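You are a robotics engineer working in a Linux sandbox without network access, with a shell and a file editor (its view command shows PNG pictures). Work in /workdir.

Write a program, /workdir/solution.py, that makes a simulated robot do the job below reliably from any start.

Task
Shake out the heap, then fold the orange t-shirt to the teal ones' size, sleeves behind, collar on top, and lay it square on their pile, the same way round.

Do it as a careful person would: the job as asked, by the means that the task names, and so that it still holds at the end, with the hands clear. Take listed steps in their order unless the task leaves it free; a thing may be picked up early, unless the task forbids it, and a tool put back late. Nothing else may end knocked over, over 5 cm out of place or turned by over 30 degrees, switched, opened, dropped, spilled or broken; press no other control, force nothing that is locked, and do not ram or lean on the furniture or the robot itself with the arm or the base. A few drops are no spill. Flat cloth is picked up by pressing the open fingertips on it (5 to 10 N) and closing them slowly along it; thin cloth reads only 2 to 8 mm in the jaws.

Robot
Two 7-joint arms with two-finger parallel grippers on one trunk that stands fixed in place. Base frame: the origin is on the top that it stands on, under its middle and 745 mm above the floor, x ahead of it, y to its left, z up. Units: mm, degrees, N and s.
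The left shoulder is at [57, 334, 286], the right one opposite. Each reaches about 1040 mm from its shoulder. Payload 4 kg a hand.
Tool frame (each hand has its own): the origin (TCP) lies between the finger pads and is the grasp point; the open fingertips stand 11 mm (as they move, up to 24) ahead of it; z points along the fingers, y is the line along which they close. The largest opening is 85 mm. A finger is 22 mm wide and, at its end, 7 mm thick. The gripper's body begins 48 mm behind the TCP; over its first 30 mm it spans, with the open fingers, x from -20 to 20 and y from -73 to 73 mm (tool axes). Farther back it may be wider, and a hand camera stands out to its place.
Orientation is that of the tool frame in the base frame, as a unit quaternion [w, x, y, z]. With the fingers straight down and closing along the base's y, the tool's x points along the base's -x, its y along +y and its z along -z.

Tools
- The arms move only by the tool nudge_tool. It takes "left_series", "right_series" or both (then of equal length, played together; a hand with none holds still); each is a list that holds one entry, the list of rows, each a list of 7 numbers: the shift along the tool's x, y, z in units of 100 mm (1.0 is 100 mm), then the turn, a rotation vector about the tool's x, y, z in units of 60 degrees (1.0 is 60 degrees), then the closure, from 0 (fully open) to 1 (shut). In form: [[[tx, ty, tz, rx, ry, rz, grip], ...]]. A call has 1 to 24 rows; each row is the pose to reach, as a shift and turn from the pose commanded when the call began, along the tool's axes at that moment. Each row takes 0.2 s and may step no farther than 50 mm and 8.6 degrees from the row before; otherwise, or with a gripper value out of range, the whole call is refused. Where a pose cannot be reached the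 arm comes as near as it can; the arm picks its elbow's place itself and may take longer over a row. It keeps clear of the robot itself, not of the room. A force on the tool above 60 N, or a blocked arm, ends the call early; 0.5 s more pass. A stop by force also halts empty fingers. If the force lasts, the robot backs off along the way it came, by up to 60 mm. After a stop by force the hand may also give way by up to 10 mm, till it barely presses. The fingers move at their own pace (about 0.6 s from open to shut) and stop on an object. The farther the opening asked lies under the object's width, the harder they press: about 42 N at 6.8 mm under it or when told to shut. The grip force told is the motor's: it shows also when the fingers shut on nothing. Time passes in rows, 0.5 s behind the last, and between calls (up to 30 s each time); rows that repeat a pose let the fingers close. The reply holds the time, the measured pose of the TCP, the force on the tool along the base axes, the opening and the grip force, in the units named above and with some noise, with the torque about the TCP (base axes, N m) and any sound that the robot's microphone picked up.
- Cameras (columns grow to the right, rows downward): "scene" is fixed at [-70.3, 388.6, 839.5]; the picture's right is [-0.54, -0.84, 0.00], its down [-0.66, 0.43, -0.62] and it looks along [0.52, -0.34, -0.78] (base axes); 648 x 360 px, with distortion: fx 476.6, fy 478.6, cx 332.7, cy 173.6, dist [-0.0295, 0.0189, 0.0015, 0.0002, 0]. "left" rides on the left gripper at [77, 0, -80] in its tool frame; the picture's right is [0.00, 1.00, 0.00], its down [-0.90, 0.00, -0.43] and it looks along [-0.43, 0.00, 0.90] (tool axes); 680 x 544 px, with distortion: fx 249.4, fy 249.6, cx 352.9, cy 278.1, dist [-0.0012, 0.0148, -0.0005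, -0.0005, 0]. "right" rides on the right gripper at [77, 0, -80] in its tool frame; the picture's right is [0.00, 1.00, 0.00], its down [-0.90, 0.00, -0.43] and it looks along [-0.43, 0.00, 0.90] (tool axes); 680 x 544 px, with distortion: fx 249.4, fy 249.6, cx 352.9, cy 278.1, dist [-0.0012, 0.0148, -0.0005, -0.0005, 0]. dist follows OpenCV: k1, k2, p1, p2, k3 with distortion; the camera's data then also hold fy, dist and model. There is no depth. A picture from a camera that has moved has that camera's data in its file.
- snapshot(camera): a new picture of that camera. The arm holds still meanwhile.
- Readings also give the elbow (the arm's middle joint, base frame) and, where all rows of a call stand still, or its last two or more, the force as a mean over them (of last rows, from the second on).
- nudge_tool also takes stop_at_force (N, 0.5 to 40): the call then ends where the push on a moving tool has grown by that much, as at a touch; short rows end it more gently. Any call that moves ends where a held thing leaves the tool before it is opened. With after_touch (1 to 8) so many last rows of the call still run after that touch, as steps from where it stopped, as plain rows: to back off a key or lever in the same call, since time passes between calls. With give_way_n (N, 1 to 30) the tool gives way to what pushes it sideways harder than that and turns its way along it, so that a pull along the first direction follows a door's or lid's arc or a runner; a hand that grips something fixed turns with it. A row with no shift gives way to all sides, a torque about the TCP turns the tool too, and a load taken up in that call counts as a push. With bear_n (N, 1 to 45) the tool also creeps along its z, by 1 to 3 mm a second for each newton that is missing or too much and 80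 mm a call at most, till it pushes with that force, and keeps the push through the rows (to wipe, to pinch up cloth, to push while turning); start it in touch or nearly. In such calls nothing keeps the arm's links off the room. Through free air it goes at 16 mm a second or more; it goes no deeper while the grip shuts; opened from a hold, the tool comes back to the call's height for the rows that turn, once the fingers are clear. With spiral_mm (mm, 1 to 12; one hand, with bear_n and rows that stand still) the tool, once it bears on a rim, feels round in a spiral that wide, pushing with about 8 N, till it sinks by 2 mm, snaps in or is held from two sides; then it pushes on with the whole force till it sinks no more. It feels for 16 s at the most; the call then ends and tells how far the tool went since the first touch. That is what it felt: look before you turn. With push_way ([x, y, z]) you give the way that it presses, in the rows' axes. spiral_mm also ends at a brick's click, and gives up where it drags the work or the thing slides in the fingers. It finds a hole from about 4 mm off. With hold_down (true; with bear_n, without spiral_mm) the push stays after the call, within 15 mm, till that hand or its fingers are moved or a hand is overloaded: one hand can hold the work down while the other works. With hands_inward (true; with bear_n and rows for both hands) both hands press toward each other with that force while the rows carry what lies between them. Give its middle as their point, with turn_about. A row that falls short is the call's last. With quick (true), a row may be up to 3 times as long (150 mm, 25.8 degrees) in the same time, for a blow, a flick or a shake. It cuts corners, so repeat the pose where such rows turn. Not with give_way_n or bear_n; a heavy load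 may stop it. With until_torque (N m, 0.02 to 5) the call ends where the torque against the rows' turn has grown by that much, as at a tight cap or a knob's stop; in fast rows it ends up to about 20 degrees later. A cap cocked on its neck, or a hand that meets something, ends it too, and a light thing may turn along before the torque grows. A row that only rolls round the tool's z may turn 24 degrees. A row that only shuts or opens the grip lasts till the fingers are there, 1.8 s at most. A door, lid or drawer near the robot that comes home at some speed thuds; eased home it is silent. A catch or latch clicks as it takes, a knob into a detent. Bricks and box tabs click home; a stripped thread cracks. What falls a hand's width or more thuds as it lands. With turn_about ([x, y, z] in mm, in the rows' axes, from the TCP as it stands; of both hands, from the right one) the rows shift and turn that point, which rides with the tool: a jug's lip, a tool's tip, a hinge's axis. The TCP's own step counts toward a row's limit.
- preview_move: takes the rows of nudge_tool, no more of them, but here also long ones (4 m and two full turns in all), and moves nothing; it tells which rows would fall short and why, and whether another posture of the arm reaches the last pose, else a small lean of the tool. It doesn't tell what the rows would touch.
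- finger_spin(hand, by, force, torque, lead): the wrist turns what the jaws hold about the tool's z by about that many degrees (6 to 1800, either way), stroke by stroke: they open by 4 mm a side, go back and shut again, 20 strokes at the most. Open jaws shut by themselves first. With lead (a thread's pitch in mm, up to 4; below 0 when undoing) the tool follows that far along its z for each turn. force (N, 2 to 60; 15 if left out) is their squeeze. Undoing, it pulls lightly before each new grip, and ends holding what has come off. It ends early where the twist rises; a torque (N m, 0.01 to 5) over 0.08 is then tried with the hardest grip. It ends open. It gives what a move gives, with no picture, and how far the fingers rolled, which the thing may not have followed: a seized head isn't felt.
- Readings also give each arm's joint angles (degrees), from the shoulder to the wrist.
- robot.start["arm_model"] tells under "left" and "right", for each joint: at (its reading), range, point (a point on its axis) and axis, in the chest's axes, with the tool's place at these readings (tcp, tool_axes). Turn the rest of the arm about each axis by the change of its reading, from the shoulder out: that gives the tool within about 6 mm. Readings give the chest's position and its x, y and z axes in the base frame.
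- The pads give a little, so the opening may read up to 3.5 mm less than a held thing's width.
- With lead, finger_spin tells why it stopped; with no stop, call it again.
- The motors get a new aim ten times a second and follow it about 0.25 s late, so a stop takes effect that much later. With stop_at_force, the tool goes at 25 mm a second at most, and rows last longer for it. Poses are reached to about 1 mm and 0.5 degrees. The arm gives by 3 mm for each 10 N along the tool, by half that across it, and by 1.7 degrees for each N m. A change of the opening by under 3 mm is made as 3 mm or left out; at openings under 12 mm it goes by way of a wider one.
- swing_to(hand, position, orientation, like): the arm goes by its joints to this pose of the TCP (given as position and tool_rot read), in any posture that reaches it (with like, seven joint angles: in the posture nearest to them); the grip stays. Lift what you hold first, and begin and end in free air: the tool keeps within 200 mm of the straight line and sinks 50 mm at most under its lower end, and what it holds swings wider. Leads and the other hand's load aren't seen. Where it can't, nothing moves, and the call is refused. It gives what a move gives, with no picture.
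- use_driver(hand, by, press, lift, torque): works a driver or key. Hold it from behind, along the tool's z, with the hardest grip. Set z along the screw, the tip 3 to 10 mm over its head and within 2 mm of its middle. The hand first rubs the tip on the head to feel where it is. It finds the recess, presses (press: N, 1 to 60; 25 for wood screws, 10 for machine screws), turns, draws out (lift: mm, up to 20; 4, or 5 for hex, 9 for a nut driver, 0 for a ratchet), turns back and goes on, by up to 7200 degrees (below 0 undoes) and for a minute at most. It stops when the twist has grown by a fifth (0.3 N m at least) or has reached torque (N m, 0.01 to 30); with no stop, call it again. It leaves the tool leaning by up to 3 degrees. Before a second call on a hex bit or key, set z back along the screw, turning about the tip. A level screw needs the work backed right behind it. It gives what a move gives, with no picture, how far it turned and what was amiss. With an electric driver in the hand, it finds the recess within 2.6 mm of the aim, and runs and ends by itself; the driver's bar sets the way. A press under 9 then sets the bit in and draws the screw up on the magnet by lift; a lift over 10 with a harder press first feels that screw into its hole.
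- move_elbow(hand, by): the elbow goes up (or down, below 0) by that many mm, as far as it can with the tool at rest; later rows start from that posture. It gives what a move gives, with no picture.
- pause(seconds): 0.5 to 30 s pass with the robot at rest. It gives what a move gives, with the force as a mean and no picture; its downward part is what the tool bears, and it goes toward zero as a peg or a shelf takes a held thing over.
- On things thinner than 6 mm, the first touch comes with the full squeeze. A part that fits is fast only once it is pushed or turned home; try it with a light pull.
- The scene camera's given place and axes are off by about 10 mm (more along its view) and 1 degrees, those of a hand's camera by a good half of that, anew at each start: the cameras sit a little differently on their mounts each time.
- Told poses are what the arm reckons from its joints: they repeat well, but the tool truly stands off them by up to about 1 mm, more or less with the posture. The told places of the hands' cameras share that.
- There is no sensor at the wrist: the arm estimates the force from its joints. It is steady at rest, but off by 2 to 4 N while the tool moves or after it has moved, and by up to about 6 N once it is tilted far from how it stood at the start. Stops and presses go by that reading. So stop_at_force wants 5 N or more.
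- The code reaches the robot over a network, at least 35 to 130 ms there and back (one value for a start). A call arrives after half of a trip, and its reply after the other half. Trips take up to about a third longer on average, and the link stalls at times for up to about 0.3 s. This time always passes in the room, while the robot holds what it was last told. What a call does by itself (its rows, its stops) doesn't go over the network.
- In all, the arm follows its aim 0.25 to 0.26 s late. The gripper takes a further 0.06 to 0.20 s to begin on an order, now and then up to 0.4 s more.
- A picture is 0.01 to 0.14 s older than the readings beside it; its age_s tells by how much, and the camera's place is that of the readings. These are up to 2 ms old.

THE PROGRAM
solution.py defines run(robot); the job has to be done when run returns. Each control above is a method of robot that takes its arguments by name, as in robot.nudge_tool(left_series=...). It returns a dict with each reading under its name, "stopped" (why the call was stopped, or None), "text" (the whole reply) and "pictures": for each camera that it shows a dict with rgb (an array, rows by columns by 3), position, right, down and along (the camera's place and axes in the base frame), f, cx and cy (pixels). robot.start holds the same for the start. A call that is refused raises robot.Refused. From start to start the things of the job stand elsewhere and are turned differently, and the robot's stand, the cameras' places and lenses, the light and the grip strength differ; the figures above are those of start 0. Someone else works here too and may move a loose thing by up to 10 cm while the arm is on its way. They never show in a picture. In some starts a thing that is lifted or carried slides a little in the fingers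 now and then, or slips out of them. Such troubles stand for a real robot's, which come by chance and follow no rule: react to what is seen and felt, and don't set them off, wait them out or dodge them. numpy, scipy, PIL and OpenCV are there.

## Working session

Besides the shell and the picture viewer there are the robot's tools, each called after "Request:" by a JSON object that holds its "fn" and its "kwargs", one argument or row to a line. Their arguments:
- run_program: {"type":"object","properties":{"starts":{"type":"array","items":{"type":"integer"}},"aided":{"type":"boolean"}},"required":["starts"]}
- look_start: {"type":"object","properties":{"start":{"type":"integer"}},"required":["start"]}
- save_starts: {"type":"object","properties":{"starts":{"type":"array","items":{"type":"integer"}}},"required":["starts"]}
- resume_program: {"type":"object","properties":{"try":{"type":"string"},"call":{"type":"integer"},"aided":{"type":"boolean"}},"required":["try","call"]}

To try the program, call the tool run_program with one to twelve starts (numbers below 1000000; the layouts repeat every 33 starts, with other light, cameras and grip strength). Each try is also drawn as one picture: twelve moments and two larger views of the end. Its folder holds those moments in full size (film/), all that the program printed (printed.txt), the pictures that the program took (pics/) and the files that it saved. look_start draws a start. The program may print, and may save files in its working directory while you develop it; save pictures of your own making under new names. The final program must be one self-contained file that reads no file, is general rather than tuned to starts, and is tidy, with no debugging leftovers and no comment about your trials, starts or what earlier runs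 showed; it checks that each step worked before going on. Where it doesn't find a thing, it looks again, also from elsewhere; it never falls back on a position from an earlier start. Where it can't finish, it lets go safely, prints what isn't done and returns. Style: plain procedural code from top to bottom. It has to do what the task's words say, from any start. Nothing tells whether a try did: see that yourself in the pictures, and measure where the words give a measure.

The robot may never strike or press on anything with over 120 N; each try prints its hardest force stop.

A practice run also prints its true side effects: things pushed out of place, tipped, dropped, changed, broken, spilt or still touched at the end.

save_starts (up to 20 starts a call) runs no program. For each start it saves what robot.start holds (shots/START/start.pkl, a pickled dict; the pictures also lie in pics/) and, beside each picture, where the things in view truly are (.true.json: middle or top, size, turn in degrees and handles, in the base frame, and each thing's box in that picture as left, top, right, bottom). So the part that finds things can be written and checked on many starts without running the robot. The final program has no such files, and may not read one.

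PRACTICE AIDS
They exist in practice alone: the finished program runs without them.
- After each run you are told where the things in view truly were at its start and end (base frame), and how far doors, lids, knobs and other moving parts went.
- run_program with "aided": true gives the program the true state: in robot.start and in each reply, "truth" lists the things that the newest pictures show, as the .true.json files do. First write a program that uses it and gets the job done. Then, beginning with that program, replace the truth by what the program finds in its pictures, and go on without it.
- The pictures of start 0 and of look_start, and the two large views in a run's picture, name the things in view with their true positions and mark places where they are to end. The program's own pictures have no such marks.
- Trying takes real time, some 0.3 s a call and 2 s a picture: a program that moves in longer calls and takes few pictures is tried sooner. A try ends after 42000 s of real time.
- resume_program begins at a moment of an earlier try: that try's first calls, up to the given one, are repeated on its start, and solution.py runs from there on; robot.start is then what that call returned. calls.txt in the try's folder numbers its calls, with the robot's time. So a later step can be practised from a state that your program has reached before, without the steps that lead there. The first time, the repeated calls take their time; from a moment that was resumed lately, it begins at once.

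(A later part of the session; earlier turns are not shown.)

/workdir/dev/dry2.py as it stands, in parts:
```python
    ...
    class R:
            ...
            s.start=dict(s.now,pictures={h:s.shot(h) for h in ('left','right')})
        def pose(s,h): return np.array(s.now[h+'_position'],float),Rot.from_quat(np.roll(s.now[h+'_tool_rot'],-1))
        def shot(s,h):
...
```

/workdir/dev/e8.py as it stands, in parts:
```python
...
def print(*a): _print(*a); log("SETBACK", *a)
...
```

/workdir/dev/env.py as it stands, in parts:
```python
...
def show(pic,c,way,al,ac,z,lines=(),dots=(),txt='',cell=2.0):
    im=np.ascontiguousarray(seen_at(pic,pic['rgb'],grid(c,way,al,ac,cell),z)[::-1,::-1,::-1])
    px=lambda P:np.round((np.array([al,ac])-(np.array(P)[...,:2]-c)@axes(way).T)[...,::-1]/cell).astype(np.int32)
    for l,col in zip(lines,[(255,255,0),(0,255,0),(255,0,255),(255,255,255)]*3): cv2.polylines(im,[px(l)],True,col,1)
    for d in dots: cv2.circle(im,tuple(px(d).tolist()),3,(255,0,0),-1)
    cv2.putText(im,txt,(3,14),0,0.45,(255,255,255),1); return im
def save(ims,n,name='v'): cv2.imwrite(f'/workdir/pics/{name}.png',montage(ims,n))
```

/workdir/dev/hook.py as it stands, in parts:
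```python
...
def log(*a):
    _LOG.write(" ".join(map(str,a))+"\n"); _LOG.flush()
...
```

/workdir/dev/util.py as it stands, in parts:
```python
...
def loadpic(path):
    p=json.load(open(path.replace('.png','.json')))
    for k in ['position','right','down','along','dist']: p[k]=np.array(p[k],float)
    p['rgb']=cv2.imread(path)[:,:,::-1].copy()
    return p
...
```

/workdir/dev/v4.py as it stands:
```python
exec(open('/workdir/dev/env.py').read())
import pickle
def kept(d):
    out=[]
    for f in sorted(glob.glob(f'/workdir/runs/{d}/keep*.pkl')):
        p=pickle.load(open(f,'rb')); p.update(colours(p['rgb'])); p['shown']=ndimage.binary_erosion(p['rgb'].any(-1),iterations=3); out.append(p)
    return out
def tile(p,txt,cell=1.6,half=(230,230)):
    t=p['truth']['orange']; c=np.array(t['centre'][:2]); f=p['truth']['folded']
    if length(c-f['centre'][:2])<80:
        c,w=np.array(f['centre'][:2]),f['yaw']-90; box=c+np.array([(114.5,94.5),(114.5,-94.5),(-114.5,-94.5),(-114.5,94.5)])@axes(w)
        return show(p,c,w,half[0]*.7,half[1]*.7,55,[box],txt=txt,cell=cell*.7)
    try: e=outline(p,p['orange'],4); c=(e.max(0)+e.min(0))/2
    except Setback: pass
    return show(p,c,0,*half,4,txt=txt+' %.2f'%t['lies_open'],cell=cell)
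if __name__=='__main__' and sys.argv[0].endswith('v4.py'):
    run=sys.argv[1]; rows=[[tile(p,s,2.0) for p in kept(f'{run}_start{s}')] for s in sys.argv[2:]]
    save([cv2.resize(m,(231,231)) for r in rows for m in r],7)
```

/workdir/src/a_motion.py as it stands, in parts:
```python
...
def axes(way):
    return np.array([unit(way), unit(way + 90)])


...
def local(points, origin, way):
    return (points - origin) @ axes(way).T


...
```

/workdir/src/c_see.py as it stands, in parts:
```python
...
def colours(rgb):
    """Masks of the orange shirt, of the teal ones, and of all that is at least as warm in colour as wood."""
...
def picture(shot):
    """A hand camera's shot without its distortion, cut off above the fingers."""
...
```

Request:
{"fn": "run_program", "kwargs": {
  "starts": [165,167,168,169,170,172,176,180,182,187,188,190],
  "aided": false
}}

```text
start 165: the program ran to its end; ended at 275 s after 164 calls; force stops 0; side effects: none; picture: runs/014_start165/film.png
truly, at the start (base frame, mm): orange t-shirt middle [182.0, 73.0, 31.0], its own corners (two of the hem, then the upper outer ends) [[212.0, 56.0, 8.0], [200.0, 80.0, 1.0], [209.0, 173.0, 1.0], [125.0, -13.0, 2.0]], the middle of its top edge [141.0, 95.0, 2.0], 21% lying open; folded teal t-shirt middle [468.0, 211.0, 36.0], turned 71.0 degrees; folded teal t-shirt middle [474.0, 220.0, 15.0], turned 69.0 degrees; linen tray middle [471.0, 215.0, 6.0], turned 70.0 degrees
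truly, at the end (base frame, mm): orange t-shirt middle [498.0, 192.0, 61.0], its own corners (two of the hem, then the upper outer ends) [[410.0, 193.0, 53.0], [446.0, 251.0, 58.0], [503.0, 260.0, 57.0], [465.0, 179.0, 56.0]], the middle of its top edge [386.0, 228.0, 48.0], 28% lying open; folded teal t-shirt middle [475.0, 199.0, 36.0], turned 64.0 degrees; folded teal t-shirt middle [487.0, 222.0, 15.0], turned 67.0 degrees; linen tray middle [464.0, 205.0, 6.0], turned 71.0 degrees

start 167: the program ran to its end; ended at 290 s after 167 calls; force stops 0; side effects: none; picture: runs/014_start167/film.png
truly, at the start (base frame, mm): orange t-shirt middle [200.0, -153.0, 31.0], its own corners (two of the hem, then the upper outer ends) [[232.0, -163.0, 8.0], [215.0, -142.0, 1.0], [205.0, -49.0, 1.0], [161.0, -249.0, 2.0]], the middle of its top edge [154.0, -140.0, 2.0], 21% lying open; folded teal t-shirt middle [412.0, 49.0, 36.0], turned 25.0 degrees; folded teal t-shirt middle [419.0, 49.0, 15.0], turned 22.0 degrees; linen tray middle [417.0, 50.0, 6.0], turned 24.0 degrees
truly, at the end (base frame, mm): orange t-shirt middle [413.0, 45.0, 63.0], its own corners (two of the hem, then the upper outer ends) [[299.0, 89.0, 53.0], [429.0, 148.0, 54.0], [472.0, 79.0, 60.0], [351.0, 47.0, 67.0]], the middle of its top edge [377.0, 151.0, 48.0], 29% lying open; folded teal t-shirt middle [406.0, 56.0, 36.0], turned 27.0 degrees; folded teal t-shirt middle [413.0, 57.0, 15.0], turned 24.0 degrees; linen tray middle [411.0, 57.0, 6.0], turned 25.0 degrees

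start 168: the program ran to its end; ended at 281 s after 167 calls; force stops 0; side effects: none; picture: runs/014_start168/film.png
truly, at the start (base frame, mm): orange t-shirt middle [185.0, -140.0, 31.0], its own corners (two of the hem, then the upper outer ends) [[218.0, -146.0, 8.0], [200.0, -127.0, 1.0], [179.0, -36.0, 1.0], [158.0, -240.0, 2.0]], the middle of its top edge [139.0, -132.0, 2.0], 22% lying open; folded teal t-shirt middle [431.0, 57.0, 36.0], turned 65.0 degrees; folded teal t-shirt middle [434.0, 63.0, 15.0], turned 63.0 degrees; linen tray middle [435.0, 61.0, 6.0], turned 64.0 degrees
truly, at the end (base frame, mm): orange t-shirt middle [455.0, 30.0, 62.0], its own corners (two of the hem, then the upper outer ends) [[324.0, -2.0, 55.0], [390.0, 115.0, 55.0], [491.0, 84.0, 57.0], [424.0, -6.0, 54.0]], the middle of its top edge [357.0, 78.0, 50.0], 26% lying open; folded teal t-shirt middle [426.0, 46.0, 36.0], turned 66.0 degrees; linen tray middle [430.0, 50.0, 6.0], turned 65.0 degrees

start 169: the program ran to its end; ended at 551 s after 345 calls; force stops 0; side effects: child tee is still touched; picture: runs/014_start169/film.png
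truly, at the start (base frame, mm): orange t-shirt middle [237.0, -49.0, 31.0], its own corners (two of the hem, then the upper outer ends) [[268.0, -62.0, 8.0], [254.0, -39.0, 1.0], [253.0, 54.0, 1.0], [189.0, -140.0, 2.0]], the middle of its top edge [194.0, -31.0, 2.0], 21% lying open; folded teal t-shirt middle [450.0, 133.0, 36.0], turned 35.0 degrees; folded teal t-shirt middle [461.0, 140.0, 15.0], turned 32.0 degrees; linen tray middle [455.0, 135.0, 6.0], turned 33.0 degrees
truly, at the end (base frame, mm): orange t-shirt middle [206.0, -193.0, 19.0], its own corners (two of the hem, then the upper outer ends) [[173.0, -353.0, 20.0], [158.0, -308.0, 41.0], [256.0, -17.0, 8.0], [168.0, -135.0, 1.0]], the middle of its top edge [350.0, -184.0, 11.0], 32% lying open
truly, parts that move: balcony door left sash slides from 0 (shut) to 600 (open) mm: 0 at the start, 0 to 0.9 on the way, 0.9 at the end
shake_out: stopped in row 8 (right hand): the arm was blocked (forearm on something outside); the commanded pose is now the measured one.
shake_out: the arms cannot follow the path.
shake_out: the arms cannot follow the path.
shake_out: stopped in row 7 (right hand): the arm was blocked (forearm on something outside); the commanded pose is now the measured one.
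shake_out: the arms cannot follow the path.
shake_out: the arms cannot follow the path.
shake_out: the arms cannot follow the path.
shake_out: stopped in row 8 (right hand): the arm was blocked (forearm on something outside); the commanded pose is now the measured one.
shake_out: the orange cloth has moved.
shake_out: the arms cannot follow the path.
shake_out: an arm fell short.
shake_out: an arm fell short.
shake_out: the arms cannot follow the path.
Not done: the shirt is not spread flat.

start 170: the program ran to its end; ended at 515 s after 362 calls; force stops 0; side effects: linen tray was pushed out of place; picture: runs/014_start170/film.png
truly, at the start (base frame, mm): orange t-shirt middle [133.0, -128.0, 31.0], its own corners (two of the hem, then the upper outer ends) [[160.0, -148.0, 8.0], [151.0, -123.0, 1.0], [172.0, -31.0, 1.0], [66.0, -206.0, 2.0]], the middle of its top edge [94.0, -101.0, 2.0], 21% lying open; folded teal t-shirt middle [434.0, 108.0, 36.0], turned 73.0 degrees; folded teal t-shirt middle [440.0, 118.0, 15.0], turned 70.0 degrees; linen tray middle [436.0, 113.0, 6.0], turned 72.0 degrees
truly, at the end (base frame, mm): orange t-shirt middle [324.0, -44.0, 31.0], its own corners (two of the hem, then the upper outer ends) [[220.0, 5.0, 4.0], [315.0, -34.0, 1.0], [251.0, 32.0, 9.0], [338.0, -97.0, 51.0]], the middle of its top edge [306.0, -76.0, 54.0], 18% lying open; folded teal t-shirt middle [361.0, 284.0, 36.0], turned 53.0 degrees; folded teal t-shirt middle [362.0, 288.0, 15.0], turned 50.0 degrees; linen tray middle [365.0, 287.0, 6.0], turned 51.0 degrees
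shake_out: the orange cloth has moved.
shake_out: the orange cloth has moved.
shake_out: the orange cloth has moved.
shake_out: the orange cloth has moved.
shake_out: the orange cloth has moved.
shake_out: the orange cloth has moved.
shake_out: the orange cloth has moved.
shake_out: the orange cloth has moved.
shake_out: the orange cloth has moved.
shake_out: the orange cloth has moved.
lay_on_pile: a hand holds nothing.
lay_on_pile: a hand holds nothing.
straighten: a hand holds nothing.
fold_side: the shirt does not lie at full length.
fold_side: the shirt does not lie at full length.
fold_side: the shirt does not lie at full length.
Not done: the shirt's sides are not folded in.
Not done: the tray is not back in its place.

start 172: the program ran to its end; ended at 267 s after 157 calls; force stops 0; side effects: none; picture: runs/014_start172/film.png
truly, at the start (base frame, mm): orange t-shirt middle [228.0, -39.0, 31.0], its own corners (two of the hem, then the upper outer ends) [[259.0, -52.0, 8.0], [245.0, -30.0, 1.0], [243.0, 64.0, 1.0], [181.0, -131.0, 2.0]], the middle of its top edge [184.0, -22.0, 2.0], 21% lying open; folded teal t-shirt middle [414.0, 187.0, 36.0], turned 62.0 degrees; folded teal t-shirt middle [415.0, 191.0, 15.0], turned 59.0 degrees; linen tray middle [417.0, 191.0, 6.0], turned 61.0 degrees
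truly, at the end (base frame, mm): orange t-shirt middle [429.0, 183.0, 61.0], its own corners (two of the hem, then the upper outer ends) [[337.0, 178.0, 52.0], [386.0, 278.0, 51.0], [446.0, 231.0, 57.0], [384.0, 173.0, 59.0]], the middle of its top edge [322.0, 216.0, 48.0], 27% lying open; folded teal t-shirt middle [413.0, 193.0, 36.0], turned 64.0 degrees; folded teal t-shirt middle [415.0, 198.0, 15.0], turned 61.0 degrees; linen tray middle [416.0, 197.0, 6.0], turned 62.0 degrees
Not done: the collar is not seen in the middle on top.

start 176: the program ran to its end; ended at 246 s after 145 calls; force stops 0; side effects: none; picture: runs/014_start176/film.png
truly, at the start (base frame, mm): orange t-shirt middle [268.0, -88.0, 31.0], its own corners (two of the hem, then the upper outer ends) [[291.0, -112.0, 8.0], [287.0, -86.0, 1.0], [324.0, 0.0, 1.0], [187.0, -152.0, 2.0]], the middle of its top edge [235.0, -54.0, 2.0], 22% lying open; folded teal t-shirt middle [542.0, 69.0, 36.0], turned 64.0 degrees; folded teal t-shirt middle [544.0, 74.0, 15.0], turned 61.0 degrees; linen tray middle [545.0, 73.0, 6.0], turned 63.0 degrees
truly, at the end (base frame, mm): orange t-shirt middle [571.0, 60.0, 60.0], its own corners (two of the hem, then the upper outer ends) [[445.0, 23.0, 51.0], [516.0, 159.0, 58.0], [594.0, 148.0, 55.0], [548.0, 37.0, 51.0]], the middle of its top edge [478.0, 122.0, 48.0], 29% lying open; folded teal t-shirt middle [545.0, 67.0, 36.0], turned 65.0 degrees; linen tray middle [549.0, 71.0, 6.0], turned 64.0 degrees
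truly, parts that move: balcony door left sash slides from 0 (shut) to 600 (open) mm: 0 at the start, 0 to 0 on the way, 0 at the end
shake_out: the orange cloth has moved.

start 180: the program ran to its end; ended at 304 s after 175 calls; force stops 0; side effects: none; picture: runs/014_start180/film.png
truly, at the start (base frame, mm): orange t-shirt middle [202.0, -194.0, 31.0], its own corners (two of the hem, then the upper outer ends) [[230.0, -214.0, 8.0], [221.0, -189.0, 1.0], [240.0, -98.0, 1.0], [135.0, -273.0, 2.0]], the middle of its top edge [163.0, -168.0, 2.0], 21% lying open; folded teal t-shirt middle [385.0, 0.0, 36.0], turned 26.0 degrees; folded teal t-shirt middle [392.0, 1.0, 15.0], turned 24.0 degrees; linen tray middle [390.0, 2.0, 6.0], turned 25.0 degrees
truly, at the end (base frame, mm): orange t-shirt middle [380.0, -6.0, 60.0], its own corners (two of the hem, then the upper outer ends) [[280.0, 21.0, 56.0], [391.0, 78.0, 60.0], [389.0, 13.0, 52.0], [310.0, -13.0, 56.0]], the middle of its top edge [332.0, 107.0, 48.0], 32% lying open; folded teal t-shirt middle [375.0, 4.0, 36.0], turned 28.0 degrees; folded teal t-shirt middle [383.0, 6.0, 15.0], turned 26.0 degrees; linen tray middle [380.0, 5.0, 6.0], turned 27.0 degrees
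slide_tray: a hand holds nothing.

start 182: the program ran to its end; ended at 242 s after 135 calls; force stops 0; side effects: none; picture: runs/014_start182/film.png
truly, at the start (base frame, mm): orange t-shirt middle [261.0, -87.0, 31.0], its own corners (two of the hem, then the upper outer ends) [[282.0, -113.0, 8.0], [280.0, -86.0, 1.0], [321.0, -2.0, 1.0], [177.0, -148.0, 2.0]], the middle of its top edge [229.0, -52.0, 2.0], 21% lying open; folded teal t-shirt middle [491.0, 97.0, 36.0], turned 73.0 degrees; folded teal t-shirt middle [498.0, 107.0, 15.0], turned 70.0 degrees; linen tray middle [494.0, 101.0, 6.0], turned 71.0 degrees
truly, at the end (base frame, mm): orange t-shirt middle [523.0, 90.0, 63.0], its own corners (two of the hem, then the upper outer ends) [[452.0, 69.0, 50.0], [445.0, 164.0, 58.0], [515.0, 135.0, 57.0], [497.0, 57.0, 60.0]], the middle of its top edge [409.0, 132.0, 48.0], 29% lying open; folded teal t-shirt middle [496.0, 95.0, 36.0], turned 74.0 degrees; linen tray middle [500.0, 99.0, 6.0], turned 72.0 degrees
truly, parts that move: balcony door left sash slides from 0 (shut) to 600 (open) mm: 0 at the start, 0 to 0 on the way, 0 at the end

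start 187: the program ran to its end; ended at 510 s after 392 calls; force stops 0; side effects: linen tray was pushed out of place; picture: runs/014_start187/film.png
truly, at the start (base frame, mm): orange t-shirt middle [159.0, -158.0, 31.0], its own corners (two of the hem, then the upper outer ends) [[191.0, -168.0, 8.0], [175.0, -147.0, 1.0], [165.0, -54.0, 1.0], [119.0, -254.0, 2.0]], the middle of its top edge [113.0, -145.0, 2.0], 22% lying open; folded teal t-shirt middle [371.0, 1.0, 36.0], turned 40.0 degrees; folded teal t-shirt middle [382.0, 9.0, 15.0], turned 37.0 degrees; linen tray middle [376.0, 3.0, 6.0], turned 39.0 degrees
truly, at the end (base frame, mm): orange t-shirt middle [269.0, -150.0, 6.0], its own corners (two of the hem, then the upper outer ends) [[38.0, -116.0, 19.0], [119.0, 19.0, 18.0], [362.0, -153.0, 18.0], [234.0, -314.0, 1.0]], the middle of its top edge [427.0, -227.0, -34.0], 68% lying open
fold_side: the orange cloth has moved.
fold_side: the orange cloth has moved.
fold_side: the orange cloth has moved.
shake_out: the orange cloth has moved.
shake_out: the orange cloth has moved.
shake_out: the orange cloth has moved.
shake_out: the orange cloth has moved.
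shake_out: the orange cloth has moved.
shake_out: the orange cloth has moved.
shake_out: the orange cloth has moved.
shake_out: the orange cloth has moved.
shake_out: the orange cloth has moved.
shake_out: the orange cloth has moved.
shake_out: the orange cloth has moved.
shake_out: the orange cloth has moved.
shake_out: the orange cloth has moved.
shake_out: the orange cloth has moved.
shake_out: the orange cloth has moved.
shake_out: the orange cloth has moved.
shake_out: the orange cloth has moved.
shake_out: the orange cloth has moved.
shake_out: the orange cloth has moved.
shake_out: the orange cloth has moved.
shake_out: the orange cloth has moved.
Not done: the shirt is not spread flat.
Not done: the tray is not back in its place.

start 188: the program ran to its end; ended at 326 s after 194 calls; force stops 0; side effects: child pile was pushed out of place; child pile was pushed out of place; linen tray was pushed out of place; picture: runs/014_start188/film.png
truly, at the start (base frame, mm): orange t-shirt middle [166.0, -194.0, 31.0], its own corners (two of the hem, then the upper outer ends) [[200.0, -195.0, 8.0], [178.0, -179.0, 1.0], [143.0, -93.0, 1.0], [155.0, -297.0, 2.0]], the middle of its top edge [119.0, -194.0, 2.0], 22% lying open; folded teal t-shirt middle [396.0, 33.0, 36.0], turned 51.0 degrees; folded teal t-shirt middle [398.0, 38.0, 15.0], turned 49.0 degrees; linen tray middle [400.0, 37.0, 6.0], turned 50.0 degrees
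truly, at the end (base frame, mm): orange t-shirt middle [514.0, 16.0, 18.0], its own corners (two of the hem, then the upper outer ends) [[351.0, 178.0, 16.0], [394.0, 73.0, 7.0], [634.0, 37.0, 18.0], [436.0, -41.0, 6.0]], the middle of its top edge [569.0, -101.0, 23.0], 37% lying open; folded teal t-shirt middle [167.0, -2.0, 21.0], turned 160.0 degrees; folded teal t-shirt middle [171.0, 197.0, 10.0], turned 94.0 degrees; linen tray middle [454.0, 40.0, 6.0], turned 50.0 degrees
slide_tray: a hand holds nothing.
slide_tray: stopped in row 7 (left hand): the held thing left the tool; the commanded pose is now the measured one.
Not done: the tray is not back in its place.

start 190: the program ran to its end; ended at 483 s after 376 calls; force stops 0; side effects: none; picture: runs/014_start190/film.png
truly, at the start (base frame, mm): orange t-shirt middle [250.0, -95.0, 31.0], its own corners (two of the hem, then the upper outer ends) [[281.0, -109.0, 8.0], [267.0, -87.0, 1.0], [268.0, 7.0, 1.0], [200.0, -186.0, 2.0]], the middle of its top edge [207.0, -77.0, 2.0], 21% lying open; folded teal t-shirt middle [465.0, 171.0, 36.0], turned 44.0 degrees; folded teal t-shirt middle [473.0, 177.0, 15.0], turned 41.0 degrees; linen tray middle [470.0, 174.0, 6.0], turned 43.0 degrees
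truly, at the end (base frame, mm): orange t-shirt middle [278.0, -123.0, 7.0], its own corners (two of the hem, then the upper outer ends) [[22.0, -108.0, 2.0], [131.0, 21.0, 13.0], [428.0, -96.0, 23.0], [247.0, -300.0, 1.0]], the middle of its top edge [456.0, -208.0, 2.0], 69% lying open
truly, parts that move: balcony door left sash slides from 0 (shut) to 600 (open) mm: 0 at the start, 0 to 0 on the way, 0 at the end
fold_side: the orange cloth has moved.
fold_side: the orange cloth has moved.
fold_side: the orange cloth has moved.
shake_out: the orange cloth has moved.
shake_out: the orange cloth has moved.
shake_out: the orange cloth has moved.
shake_out: the orange cloth has moved.
shake_out: the orange cloth has moved.
shake_out: the orange cloth has moved.
shake_out: the orange cloth has moved.
shake_out: the orange cloth has moved.
shake_out: the orange cloth has moved.
shake_out: the orange cloth has moved.
shake_out: the orange cloth has moved.
shake_out: the orange cloth has moved.
shake_out: the orange cloth has moved.
shake_out: the orange cloth has moved.
shake_out: the orange cloth has moved.
shake_out: the orange cloth has moved.
shake_out: the orange cloth has moved.
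shake_out: the orange cloth has moved.
shake_out: the orange cloth has moved.
shake_out: the orange cloth has moved.
shake_out: the orange cloth has moved.
Not done: the shirt is not spread flat.
```

```bash
cd /workdir; for s in 165 167 168 172 176 180 182 188; do echo == $s; grep -E "^(REP|SETBACK|ELBOW|CRASH|REFUSED)" runs/014_start$s/log.txt | cut -c1-170; done; cat dev/env.py; cat dev/v8.py
```

```text
== 165
REP heap t 52 cov 0.80 [110.  91.] 37.0 [390. 720. 410. 370.]
REP tray [470. 211.] to [541. 282.]
REP shake t 116 cov 2.50 hem 299 edge -9
REP flat t 144 cov 3.72 tall 429 edge 9 [159.0, 160.0, 162.0, 199.0, 152.0] [159.0, 160.0, 161.0, 191.0, 151.0]
REP left t 165 cov 2.92 tall 431 edge 9 [89.0, 93.0, 94.0, 92.0, 93.0] [160.0, 160.0, 160.0, 193.0, 154.0]
REP right t 188 cov 2.02 tall 432 edge 6 [88.0, 93.0, 93.0, 93.0, 95.0] [81.0, 84.0, 85.0, 84.0, 85.0]
REP half t 215 cov 0.97 tall 213 [180.0, 176.0, 174.0, 177.0, 177.0]
REP pile t 256 cov 1.07 tall 230 [185.0, 192.0, 189.0, 187.0, 182.0] beyond [[8.0, -3.0], [-8.0, 15.0]] 4.2 True True
REP tray [555. 273.] to [470. 211.]
== 167
REP heap t 54 cov 0.79 [109.  95.] 38.0 [490. 570. 310. 525.]
REP tray [415.  49.] to [359. 247.]
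REP shake t 131 cov 2.44 hem 283 edge -83
REP flat t 164 cov 3.61 tall 425 edge 12 [155.0, 160.0, 163.0, 191.0, 149.0] [156.0, 158.0, 159.0, 195.0, 149.0]
REP left t 187 cov 2.90 tall 426 edge 11 [95.0, 93.0, 100.0, 102.0, 93.0] [157.0, 157.0, 158.0, 192.0, 152.0]
REP right t 207 cov 2.14 tall 429 edge 10 [93.0, 93.0, 99.0, 101.0, 93.0] [85.0, 95.0, 95.0, 94.0, 94.0]
REP half t 240 cov 1.04 tall 214 [199.0, 198.0, 197.0, 194.0, 181.0]
REP pile t 273 cov 1.11 tall 228 [185.0, 208.0, 200.0, 197.0, 201.0] beyond [[0.0, 2.0], [3.0, 10.0]] 0.1 True True
REP tray [357. 240.] to [415.  49.]
== 168
REP heap t 51 cov 0.86 [108.  90.] 47.0 [490. 625. 320. 480.]
REP tray [432.  54.] to [491. 194.]
REP shake t 120 cov 2.57 hem 288 edge -69
REP flat t 151 cov 3.98 tall 436 edge 6 [159.0, 161.0, 163.0, 211.0, 152.0] [158.0, 161.0, 164.0, 192.0, 147.0]
REP left t 175 cov 3.13 tall 440 edge 5 [89.0, 93.0, 96.0, 96.0, 91.0] [158.0, 161.0, 163.0, 190.0, 153.0]
REP right t 198 cov 2.22 tall 440 edge 2 [87.0, 92.0, 95.0, 97.0, 96.0] [91.0, 90.0, 90.0, 87.0, 86.0]
REP half t 230 cov 1.11 tall 231 [191.0, 187.0, 181.0, 184.0, 161.0]
REP pile t 259 cov 1.07 tall 221 [191.0, 200.0, 189.0, 184.0, 184.0] beyond [[15.0, -21.0], [-0.0, 16.0]] 1.5 True True
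REP tray [490. 191.] to [432.  54.]
== 172
REP heap t 60 cov 0.80 [109.  90.] 42.0 [440. 670. 360. 425.]
REP tray [416. 185.] to [558. 213.]
REP shake t 121 cov 2.52 hem 295 edge -35
REP flat t 148 cov 3.79 tall 436 edge -15 [160.0, 161.0, 165.0, 191.0, 149.0] [160.0, 159.0, 159.0, 179.0, 154.0]
REP left t 173 cov 3.01 tall 438 edge -12 [89.0, 93.0, 96.0, 97.0, 91.0] [159.0, 160.0, 159.0, 184.0, 151.0]
REP right t 198 cov 2.06 tall 438 edge -14 [89.0, 93.0, 96.0, 98.0, 95.0] [78.0, 80.0, 79.0, 78.0, 88.0]
REP half t 218 cov 1.00 tall 210 [178.0, 183.0, 178.0, 177.0, 178.0]
REP pile t 246 cov 1.01 tall 224 [175.0, 190.0, 182.0, 172.0, 170.0] beyond [[5.0, -6.0], [-5.0, 11.0]] 6.1 True False
SETBACK Not done: the collar is not seen in the middle on top.
REP tray [556. 208.] to [416. 185.]
== 176
REP heap t 50 cov 0.80 [109.  91.] 44.0 [540. 675. 265. 420.]
SETBACK shake_out: the orange cloth has moved.
REP shake t 63 cov 0.80 hem 171 edge -184
REP shake t 103 cov 2.45 hem 298 edge -90
REP flat t 138 cov 3.68 tall 412 edge 1 [160.0, 161.0, 164.0, 187.0, 152.0] [157.0, 161.0, 162.0, 186.0, 156.0]
REP left t 160 cov 2.85 tall 412 edge -0 [84.0, 91.0, 93.0, 91.0, 88.0] [158.0, 162.0, 162.0, 185.0, 153.0]
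REP right t 182 cov 2.04 tall 413 edge -1 [86.0, 93.0, 94.0, 95.0, 91.0] [86.0, 90.0, 89.0, 89.0, 92.0]
REP half t 213 cov 1.04 tall 212 [190.0, 193.0, 193.0, 191.0, 187.0]
REP pile t 246 cov 1.12 tall 226 [195.0, 213.0, 208.0, 193.0, 187.0] beyond [[10.0, -10.0], [10.0, 13.0]] -0.0 True True
== 180
REP heap t 56 cov 0.78 [108.  95.] 36.0 [540. 515. 255. 570.]
REP tray [387.  -1.] to [384. 169.]
SETBACK slide_tray: a hand holds nothing.
REP tray [383.  -2.] to [384. 169.]
REP shake t 142 cov 2.33 hem 282 edge -83
REP flat t 175 cov 3.60 tall 423 edge 5 [155.0, 159.0, 160.0, 204.0, 152.0] [155.0, 157.0, 158.0, 181.0, 149.0]
REP left t 200 cov 2.84 tall 426 edge 5 [90.0, 96.0, 93.0, 94.0, 91.0] [154.0, 157.0, 158.0, 179.0, 152.0]
REP right t 224 cov 2.12 tall 427 edge -1 [89.0, 96.0, 96.0, 96.0, 94.0] [85.0, 96.0, 94.0, 91.0, 94.0]
REP half t 254 cov 1.03 tall 217 [190.0, 188.0, 186.0, 189.0, 188.0]
REP pile t 288 cov 1.18 tall 233 [193.0, 205.0, 205.0, 195.0, 194.0] beyond [[3.0, 5.0], [2.0, 10.0]] -2.4 True True
REP tray [378. 162.] to [387.  -1.]
== 182
REP heap t 50 cov 0.82 [110.  91.] 45.0 [540. 670. 265. 425.]
REP shake t 94 cov 2.48 hem 293 edge -121
REP flat t 130 cov 3.76 tall 431 edge 0 [159.0, 161.0, 163.0, 201.0, 154.0] [158.0, 161.0, 160.0, 195.0, 152.0]
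REP left t 155 cov 2.84 tall 431 edge -1 [82.0, 84.0, 84.0, 86.0, 82.0] [158.0, 162.0, 161.0, 193.0, 152.0]
REP right t 179 cov 2.08 tall 435 edge -0 [90.0, 91.0, 91.0, 91.0, 85.0] [76.0, 89.0, 93.0, 93.0, 91.0]
REP half t 201 cov 0.98 tall 212 [188.0, 181.0, 178.0, 178.0, 174.0]
REP pile t 242 cov 1.10 tall 248 [178.0, 186.0, 190.0, 184.0, 184.0] beyond [[13.0, -6.0], [18.0, -1.0]] -6.7 True True
== 188
REP heap t 57 cov 0.77 [109.  94.] 33.0 [490. 520. 305. 555.]
REP tray [400.  34.] to [329. 217.]
REP shake t 119 cov 2.40 hem 289 edge -11
REP flat t 158 cov 3.49 tall 416 edge 11 [151.0, 155.0, 156.0, 188.0, 149.0] [153.0, 156.0, 157.0, 186.0, 149.0]
REP left t 184 cov 2.80 tall 415 edge 8 [90.0, 95.0, 104.0, 92.0, 95.0] [153.0, 157.0, 157.0, 185.0, 154.0]
REP right t 212 cov 2.04 tall 414 edge 7 [91.0, 98.0, 98.0, 92.0, 95.0] [79.0, 94.0, 94.0, 91.0, 91.0]
REP half t 232 cov 1.02 tall 218 [191.0, 185.0, 182.0, 181.0, 182.0]
REP pile t 273 cov 1.09 tall 230 [187.0, 193.0, 198.0, 196.0, 185.0] beyond [[4.0, 0.0], [-10.0, 14.0]] 2.9 True True
REP tray [361. 124.] to [400.  34.]
SETBACK slide_tray: a hand holds nothing.
REP tray [193. 100.] to [400.  34.]
REP tray [236.  78.] to [400.  34.]
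SETBACK slide_tray: stopped in row 7 (left hand): the held thing left the tool; the commanded pose is now the measured one.
SETBACK Not done: the tray is not back in its place.
import sys,glob,time,re; sys.path.insert(0,'/workdir/dev')
from util import loadpic,montage,json,top
for _f in sorted(glob.glob('/workdir/src/*.py')): exec(compile(open(_f).read(),_f,'exec'))
L=json.load(open('/workdir/dev/layouts.json'))
def truths(d):
    T={}
    for l in open(d+'/log.txt'):
        if 'TRUTH' in l:
            for t in json.loads(l.split('TRUTH')[1]) or []:
                n=t['name'].split()[0]
                if n!='folded' or t['centre'][2]>25: T[n]=t
    return T
def pics(d): return [(int('right' in f),picture(loadpic(f))) for f in sorted(glob.glob(d+'/pics/*t.png'))]
def show(pic,c,way,al,ac,z,lines=(),dots=(),txt='',cell=2.0):
    im=np.ascontiguousarray(seen_at(pic,pic['rgb'],grid(c,way,al,ac,cell),z)[::-1,::-1,::-1])
    px=lambda P:np.round((np.array([al,ac])-(np.array(P)[...,:2]-c)@axes(way).T)[...,::-1]/cell).astype(np.int32)
    for l,col in zip(lines,[(255,255,0),(0,255,0),(255,0,255),(255,255,255)]*3): cv2.polylines(im,[px(l)],True,col,1)
    for d in dots: cv2.circle(im,tuple(px(d).tolist()),3,(255,0,0),-1)
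    cv2.putText(im,txt,(3,14),0,0.45,(255,255,255),1); return im
def save(ims,n,name='v'): cv2.imwrite(f'/workdir/pics/{name}.png',montage(ims,n))
exec(open('/workdir/dev/v4.py').read())
# usage: RUN cols start:index ... ; tiles turned so that the neck is up
ims=[]; K={}
for a in sys.argv[3:]:
    s,ii=a.split(':'); K[s]=K.get(s) or kept(f'{sys.argv[1]}_start{s}')
    for i in ii.split(','):
        p=K[s][int(i)]; t=p['truth']['orange']; e=outline(p,p['orange'],4); w=L[str(int(s)%33)]['a']; q=local(e,0,w); c=(q.max(0)+q.min(0))/2@axes(w); h=max(np.ptp(q,axis=0).max()/2+20,150)
        ims.append(cv2.resize(show(p,c,w,h,h,4,dots=np.array(t['own_corners']),txt=f'{s}:{i} %.2f'%t['lies_open'],cell=h/130),(260,260)))
save(ims,int(sys.argv[2]))
```

```bash
cd /workdir && cat > dev/u.py <<'E'
exec(open('/workdir/dev/env.py').read())
import pickle
def rd(run,s): return glob.glob(f'/workdir/runs/{run}_start{s}*')[0]
def load(f):
    p=pickle.load(open(f,'rb')); p.update(colours(p['rgb']),shown=ndimage.binary_erosion(p['rgb'].any(-1),iterations=3)); return p
def keeps(run,s): return sorted(glob.glob(rd(run,s)+'/keep*.pkl'))
def last(run,s,tag):
    fs=[f for f in keeps(run,s) if pickle.load(open(f,'rb'))['tag']==tag]
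    return load(fs[-1]) if fs else None
def tile(p,txt,px=260):
    sh,pl=p['shirt'],p['pile']; on=sh['z']>30; w=pl['way'] if on else sh['way']; q=local(sh['edge'],0,w)
    c=pl['centre'] if on else (q.max(0)+q.min(0))/2@axes(w); h=160 if on else max(np.ptp(q,axis=0).max()/2+20,150)
    box=pl['centre']+(pl['half']+4)*np.array([(1,1),(1,-1),(-1,-1),(-1,1)])@axes(pl['way'])
    return cv2.resize(show(p,c,w,h,h,sh['z'],lines=[box],txt=txt,cell=2*h/px),(px,px))
E
cat > dev/w.py <<'E'
# usage: RUN cols px start:idx|tag,... ; kept top views
exec(open('/workdir/dev/u.py').read())
ims=[]
for a in sys.argv[4:]:
    ss,ii=a.split(':')
    for s in ss.split(','):
      for i in ii.split(','):
        p=load(keeps(sys.argv[1],s)[int(i)]) if i.lstrip('-').isdigit() else last(sys.argv[1],s,i)
        if p: ims.append(tile(p,f'{s}:{i} '+p['tag'],int(sys.argv[3])))
save(ims,int(sys.argv[2]))
E
python3 dev/w.py 014 4 320 165,167,168,172,176,180,182,188:pile
```

```text
(no output)
```

View /workdir/pics/v.png

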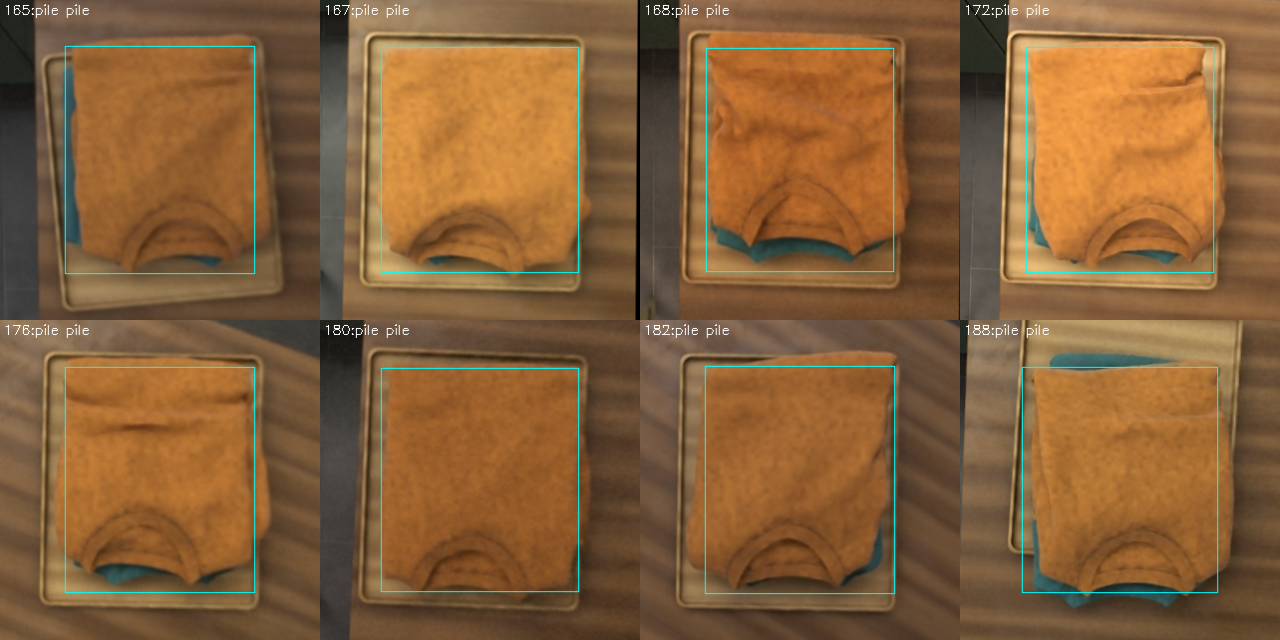

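```bash
cd /workdir && for s in 169 170 187 190; do echo == $s; grep -E "^(REP|SETBACK|ELBOW|CRASH|REFUSED)" runs/014_start$s/log.txt | cut -c1-170 | awk '{k=$0; gsub(/t [0-9]+ /,"",k); if(!(k in S)) print; S[k]=1}' | head -22; done; ls runs/014_start190/pics | head -40 | tr '\n' ' '; cat dev/l.sh
```

```text
== 169
REP heap t 58 cov 0.79 [109.  91.] 41.0 [490. 720. 315. 370.]
SETBACK shake_out: stopped in row 8 (right hand): the arm was blocked (forearm on something outside); the commanded pose is now the measured one.
REP shake t 101 cov 1.33 hem 227 edge -94
ELBOW [[500.0, -56.0, 175.0, 43.0, 0.0, -0.0, 30.0], [208.0, -331.0, 175.0, 223.0, 25.0, 7.0, 30.0]]
ELBOW [[500.0, -56.0, 175.0, 43.0, 0.0, -0.0, 30.0], [207.0, -332.0, 175.0, 223.0, 26.0, 4.0, 30.0]]
ELBOW [[500.0, -56.0, 175.0, 43.0, 0.0, -0.0, 30.0], [207.0, -334.0, 175.0, 223.0, 26.0, -11.0, 30.0]]
SETBACK shake_out: the arms cannot follow the path.
REP shake t 134 cov 1.22 hem 173 edge -63
REP shake t 168 cov 1.65 hem 271 edge -68
ELBOW [[502.0, -58.0, 175.0, 43.0, 0.0, -0.0, 30.0], [209.0, -334.0, 175.0, 223.0, 26.0, 0.0, 30.0]]
ELBOW [[502.0, -58.0, 175.0, 43.0, 0.0, -0.0, 30.0], [209.0, -331.0, 175.0, 223.0, 25.0, -9.0, 30.0]]
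ELBOW [[502.0, -58.0, 175.0, 43.0, 0.0, -0.0, 30.0], [208.0, -335.0, 175.0, 223.0, 26.0, -8.0, 30.0]]
REP shake t 201 cov 1.21 hem 199 edge -87
SETBACK shake_out: stopped in row 7 (right hand): the arm was blocked (forearm on something outside); the commanded pose is now the measured one.
REP shake t 243 cov 1.23 hem 320 edge -64
REP shake t 274 cov 1.13 hem 252 edge -77
REP shake t 320 cov 1.04 hem 318 edge -36
REP shake t 351 cov 1.09 hem 271 edge -74
ELBOW [[500.0, -56.0, 175.0, 223.0, 0.0, -0.0, 30.0], [208.0, -331.0, 175.0, 223.0, 25.0, 7.0, 30.0]]
ELBOW [[500.0, -56.0, 175.0, 223.0, 0.0, -0.0, 30.0], [207.0, -332.0, 175.0, 223.0, 26.0, 4.0, 30.0]]
ELBOW [[500.0, -56.0, 175.0, 223.0, 0.0, -0.0, 30.0], [207.0, -334.0, 175.0, 223.0, 26.0, -11.0, 30.0]]
REP shake t 387 cov 1.45 hem 325 edge -82
== 170
REP heap t 52 cov 0.79 [110.  91.] 39.0 [440. 620. 360. 475.]
REP tray [435. 108.] to [364. 292.]
SETBACK shake_out: the orange cloth has moved.
REP shake t 96 cov 0.82 hem 161 edge -147
REP shake t 108 cov 0.82 hem 162 edge -148
REP shake t 120 cov 0.82 hem 157 edge -146
REP shake t 135 cov 0.82 hem 156 edge -147
REP shake t 147 cov 0.82 hem 162 edge -147
REP shake t 173 cov 0.81 hem 156 edge -147
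REP shake t 202 cov 0.82 hem 163 edge -147
REP shake t 216 cov 0.82 hem 157 edge -147
REP shake t 268 cov 2.19 hem 283 edge -27
REP flat t 303 cov 3.39 tall 393 edge -24 [155.0, 160.0, 158.0, 170.0, 161.0] [151.0, 162.0, 165.0, 208.0, 157.0]
REP left t 323 cov 2.73 tall 405 edge -24 [79.0, 85.0, 86.0, 89.0, 86.0] [159.0, 166.0, 169.0, 208.0, 161.0]
REP right t 345 cov 2.10 tall 406 edge -24 [87.0, 93.0, 96.0, 101.0, 95.0] [90.0, 100.0, 100.0, 99.0, 100.0]
REP half t 374 cov 0.99 tall 209 [187.0, 190.0, 207.0, 202.0, 192.0]
REP pile t 413 cov 1.18 tall 244 [212.0, 213.0, 212.0, 200.0, 171.0] beyond [[0.0, 8.0], [8.0, 25.0]] 5.0 False False
SETBACK lay_on_pile: a hand holds nothing.
REP pile t 441 cov 1.15 tall 233 [212.0, 213.0, 216.0, 203.0, 184.0] beyond [[8.0, -4.0], [11.0, 22.0]] 3.6 False False
REP pile t 468 cov 1.15 tall 238 [198.0, 219.0, 218.0, 203.0, 177.0] beyond [[10.0, -8.0], [13.0, 27.0]] 8.3 False False
SETBACK straighten: a hand holds nothing.
REP straighten t 498 cov 0.67 the shirt does not lie at full length
== 187
REP heap t 56 cov 0.83 [108.  93.] 49.0 [440. 520. 370. 350.]
REP tray [374.   1.] to [335. 214.]
REP shake t 125 cov 2.55 hem 287 edge -40
REP flat t 174 cov 3.49 tall 392 edge 14 [149.0, 158.0, 159.0, 181.0, 194.0] [150.0, 156.0, 160.0, 192.0, 175.0]
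REP left t 204 cov 2.73 tall 395 edge 15 [85.0, 92.0, 97.0, 97.0, 102.0] [151.0, 156.0, 158.0, 193.0, 182.0]
SETBACK fold_side: the orange cloth has moved.
REP right t 221 cov 2.71 tall 396 edge 14 [90.0, 94.0, 95.0, 94.0, 96.0] [147.0, 153.0, 160.0, 193.0, 170.0]
REP right t 234 cov 2.71 tall 396 edge 14 [90.0, 95.0, 97.0, 97.0, 99.0] [148.0, 153.0, 158.0, 190.0, 172.0]
REP right t 247 cov 2.71 tall 395 edge 14 [90.0, 96.0, 96.0, 96.0, 98.0] [147.0, 152.0, 158.0, 192.0, 170.0]
SETBACK shake_out: the orange cloth has moved.
REP shake t 264 cov 2.71 hem 222 edge 13
REP shake t 276 cov 2.71 hem 221 edge 13
REP shake t 301 cov 2.71 hem 222 edge 14
REP shake t 376 cov 2.71 hem 223 edge 13
REP shake t 412 cov 2.71 hem 221 edge 14
REP shake t 435 cov 2.72 hem 222 edge 14
REP shake t 472 cov 2.71 hem 223 edge 14
SETBACK Not done: the shirt is not spread flat.
SETBACK Not done: the tray is not back in its place.
== 190
REP heap t 60 cov 0.82 [108.  90.] 41.0 [495. 720. 310. 375.]
REP shake t 109 cov 2.45 hem 301 edge -50
REP flat t 151 cov 3.67 tall 408 edge -5 [159.0, 163.0, 161.0, 181.0, 171.0] [161.0, 162.0, 164.0, 196.0, 167.0]
REP left t 179 cov 2.85 tall 422 edge -5 [66.0, 82.0, 87.0, 92.0, 97.0] [160.0, 162.0, 160.0, 196.0, 154.0]
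SETBACK fold_side: the orange cloth has moved.
REP right t 196 cov 2.85 tall 423 edge -4 [87.0, 96.0, 98.0, 98.0, 102.0] [140.0, 144.0, 148.0, 191.0, 127.0]
REP right t 207 cov 2.85 tall 422 edge -4 [86.0, 96.0, 99.0, 98.0, 101.0] [140.0, 145.0, 148.0, 190.0, 129.0]
REP right t 220 cov 2.85 tall 423 edge -5 [87.0, 96.0, 98.0, 98.0, 102.0] [140.0, 145.0, 149.0, 191.0, 129.0]
SETBACK shake_out: the orange cloth has moved.
REP shake t 236 cov 2.85 hem 213 edge -4
REP shake t 250 cov 2.85 hem 214 edge -5
REP shake t 261 cov 2.85 hem 212 edge -6
REP shake t 275 cov 2.85 hem 212 edge -5
REP shake t 323 cov 2.85 hem 213 edge -5
REP shake t 359 cov 2.84 hem 212 edge -4
REP shake t 385 cov 2.85 hem 212 edge -4
SETBACK Not done: the shirt is not spread flat.
000_left.json 000_left.png 000_right.json 000_right.png 000_scene.json 000_scene.png 006_left.json 006_left.png 007_right.json 007_right.png 011_left.json 011_left.png 012_right.json 012_right.png 016_left.json 016_left.png 017_right.json 017_right.png 021_left.json 021_left.png 026_left.json 026_left.png 031_left.json 031_left.png 037_left.json 037_left.png 038_right.json 038_right.png 058_left.json 058_left.png 066_left.json 066_left.png 068_right.json 068_right.png 082_left.json 082_left.png 090_left.json 090_left.png 091_right.json 091_right.png #!/bin/sh
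# usage: l.sh RUN_startN step lines [skip]
awk "/STEP $2/{f=1} f" /workdir/runs/$1/log.txt | sed -E 's/TRUTH.*//; s/ j \[[^]]*\]//g; s/, /,/g; s/ real [0-9]+//; s/nudge_tool/n/' | tail -n +${4:-1} | head -$3 | cut -c1-${5:-230}
```

```bash
cd /workdir && cat > dev/m1.py <<'E'
# close-up checks: pictures that preceded "has moved"
exec(open('/workdir/dev/u.py').read())
def closeups(run,s):
    d=rd(run,s); out=[]; K=[(pickle.load(open(f,'rb'))['n'],f) for f in keeps(run,s)]; ls=open(d+'/log.txt').read().split('\n')
    for f in sorted(glob.glob(d+'/pics/*t.png')):
        n=int(f.split('/')[-1][:3]); j=json.load(open(f[:-3]+'json'))
        z=j.get('position',j.get('pos'))[2]
        if z<260 and n>0:
            i=[i for i,l in enumerate(ls) if l.startswith(f'{n} ')]
            bad=bool(i) and 'has moved' in ls[i[0]+1]
            tag=[l for l in ls[:i[0]] if l.startswith('STEP')][-1][5:] if i else '?'
            ks=[k for m,k in K if m<n]
            if ks: out.append((f,ks[-1],bad,tag))
    return out
if __name__=='__main__':
  ims=[]
  for s in (170,176,187,190):
    c=[x for x in closeups('014',s) if x[2]]; print(s,len(c))
    f,k,_,tag=c[0]; near=picture(loadpic(f)); im=near['rgb'][...,::-1].copy()
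    cv2.drawContours(im,cv2.findContours(near['orange'].astype(np.uint8),0,1)[0],-1,(255,255,0),1); cv2.putText(im,f'{s} {tag} {f[-13:]}',(3,14),0,.5,(255,255,255)); ims.append(cv2.resize(im,(680,300)))
  save(ims,2)
E
python3 dev/m1.py
```

```text
170 0Traceback (most recent call last):
  File "/workdir/dev/m1.py", line 19, in <module>
    f,k,_,tag=c[0]; near=picture(loadpic(f)); im=near['rgb'][...,::-1].copy()
              ~^^^
IndexError: list index out of range
```

View /workdir/pics/v.png

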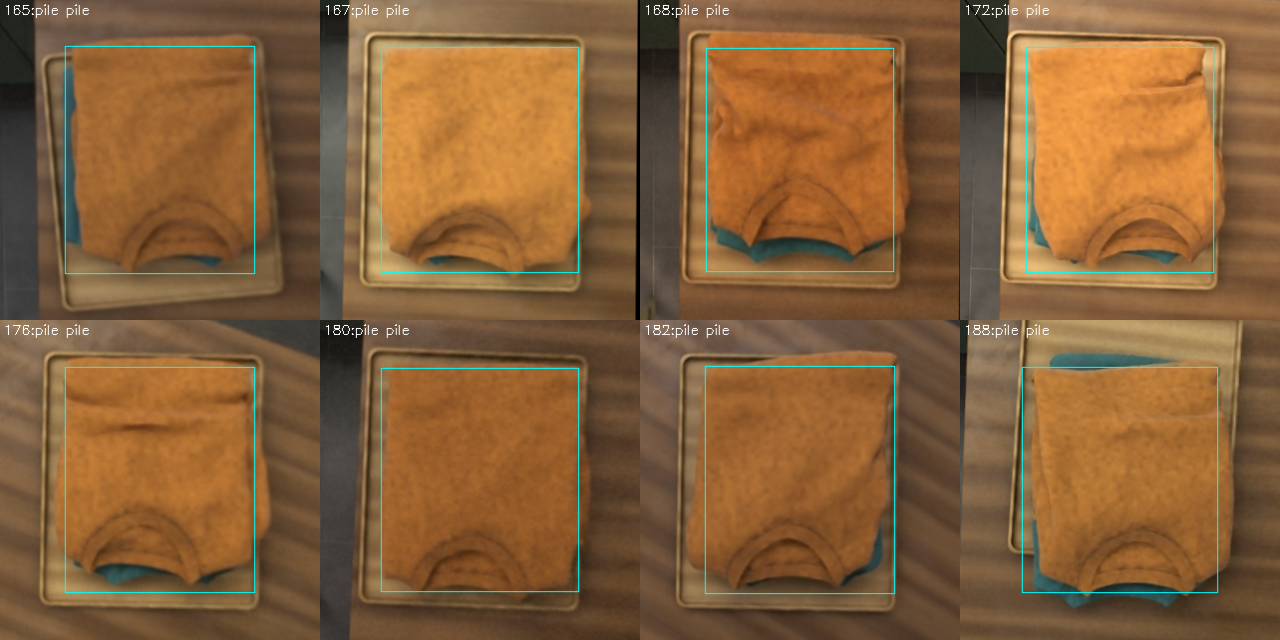

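```bash
cd /workdir; grep -n -B3 "has moved" runs/014_start170/log.txt | head -8 | cut -c1-200; ls runs/014_start170/pics | grep png | tr '\n' ' '; echo; cat runs/014_start170/pics/$(ls runs/014_start170/pics | grep json | tail -1) | tr -d ' \n' | cut -c1-500; echo; grep -c snapshot runs/014_start170/log.txt; head -12 runs/014_start170/calls.txt | cut -c1-100
```

```text
49-45 preview_move every row is in reach
50-46 snapshot left TRUTH null
51-47 snapshot right TRUTH null
52:SETBACK shake_out: the orange cloth has moved.
--
65-58 preview_move every row is in reach
66-59 snapshot left TRUTH null
67-60 snapshot right TRUTH null
000_left.png 000_right.png 000_scene.png 006_left.png 007_right.png 012_left.png 013_right.png 016_left.png 017_right.png 021_left.png 026_left.png 031_left.png 037_left.png 047_left.png 058_left.png 059_right.png 067_left.png 073_left.png 074_right.png 081_left.png 087_left.png 088_right.png 095_left.png 102_left.png 103_right.png 110_left.png 116_left.png 117_right.png 124_left.png 129_left.png 130_right.png 137_left.png 143_left.png 144_right.png 151_left.png 156_left.png 157_right.png 165_left.png 172_left.png 173_right.png 180_left.png 186_left.png 187_right.png 194_left.png 199_left.png 200_right.png 218_left.png 222_left.png 228_left.png 229_right.png 241_right.png 245_right.png 251_left.png 252_right.png 262_left.png 268_left.png 269_right.png 279_right.png 287_left.png 288_right.png 296_left.png 301_left.png 309_left.png 310_right.png 320_right.png 324_right.png 331_left.png 334_right.png 343_right.png 348_right.png 353_left.png 356_right.png 366_right.png 371_left.png 374_right.png 387_right.png 393_right.png 399_right.png 405_right.png 
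{"position":[360.4,6.6,481.3],"right":[0.6844,-0.7286,0.0247],"down":[-0.6083,-0.552,0.5704],"along":[-0.4019,-0.4054,-0.8211],"f":249.4,"cx":352.9,"cy":278.1,"fy":249.6,"dist":[-0.0012,0.0148,-0.0005,-0.0005,0],"model":"radial","age_s":0.034}

76
1 13.7 s swing_to
2 18.3 s swing_to
3 19.2 s nudge_tool
4 19.3 s snapshot
5 19.4 s snapshot
6 21.8 s nudge_tool
7 24.4 s swing_to
8 27.7 s swing_to
9 27.8 s snapshot
10 28.0 s snapshot
11 30.8 s nudge_tool
12 30.9 s snapshot
```

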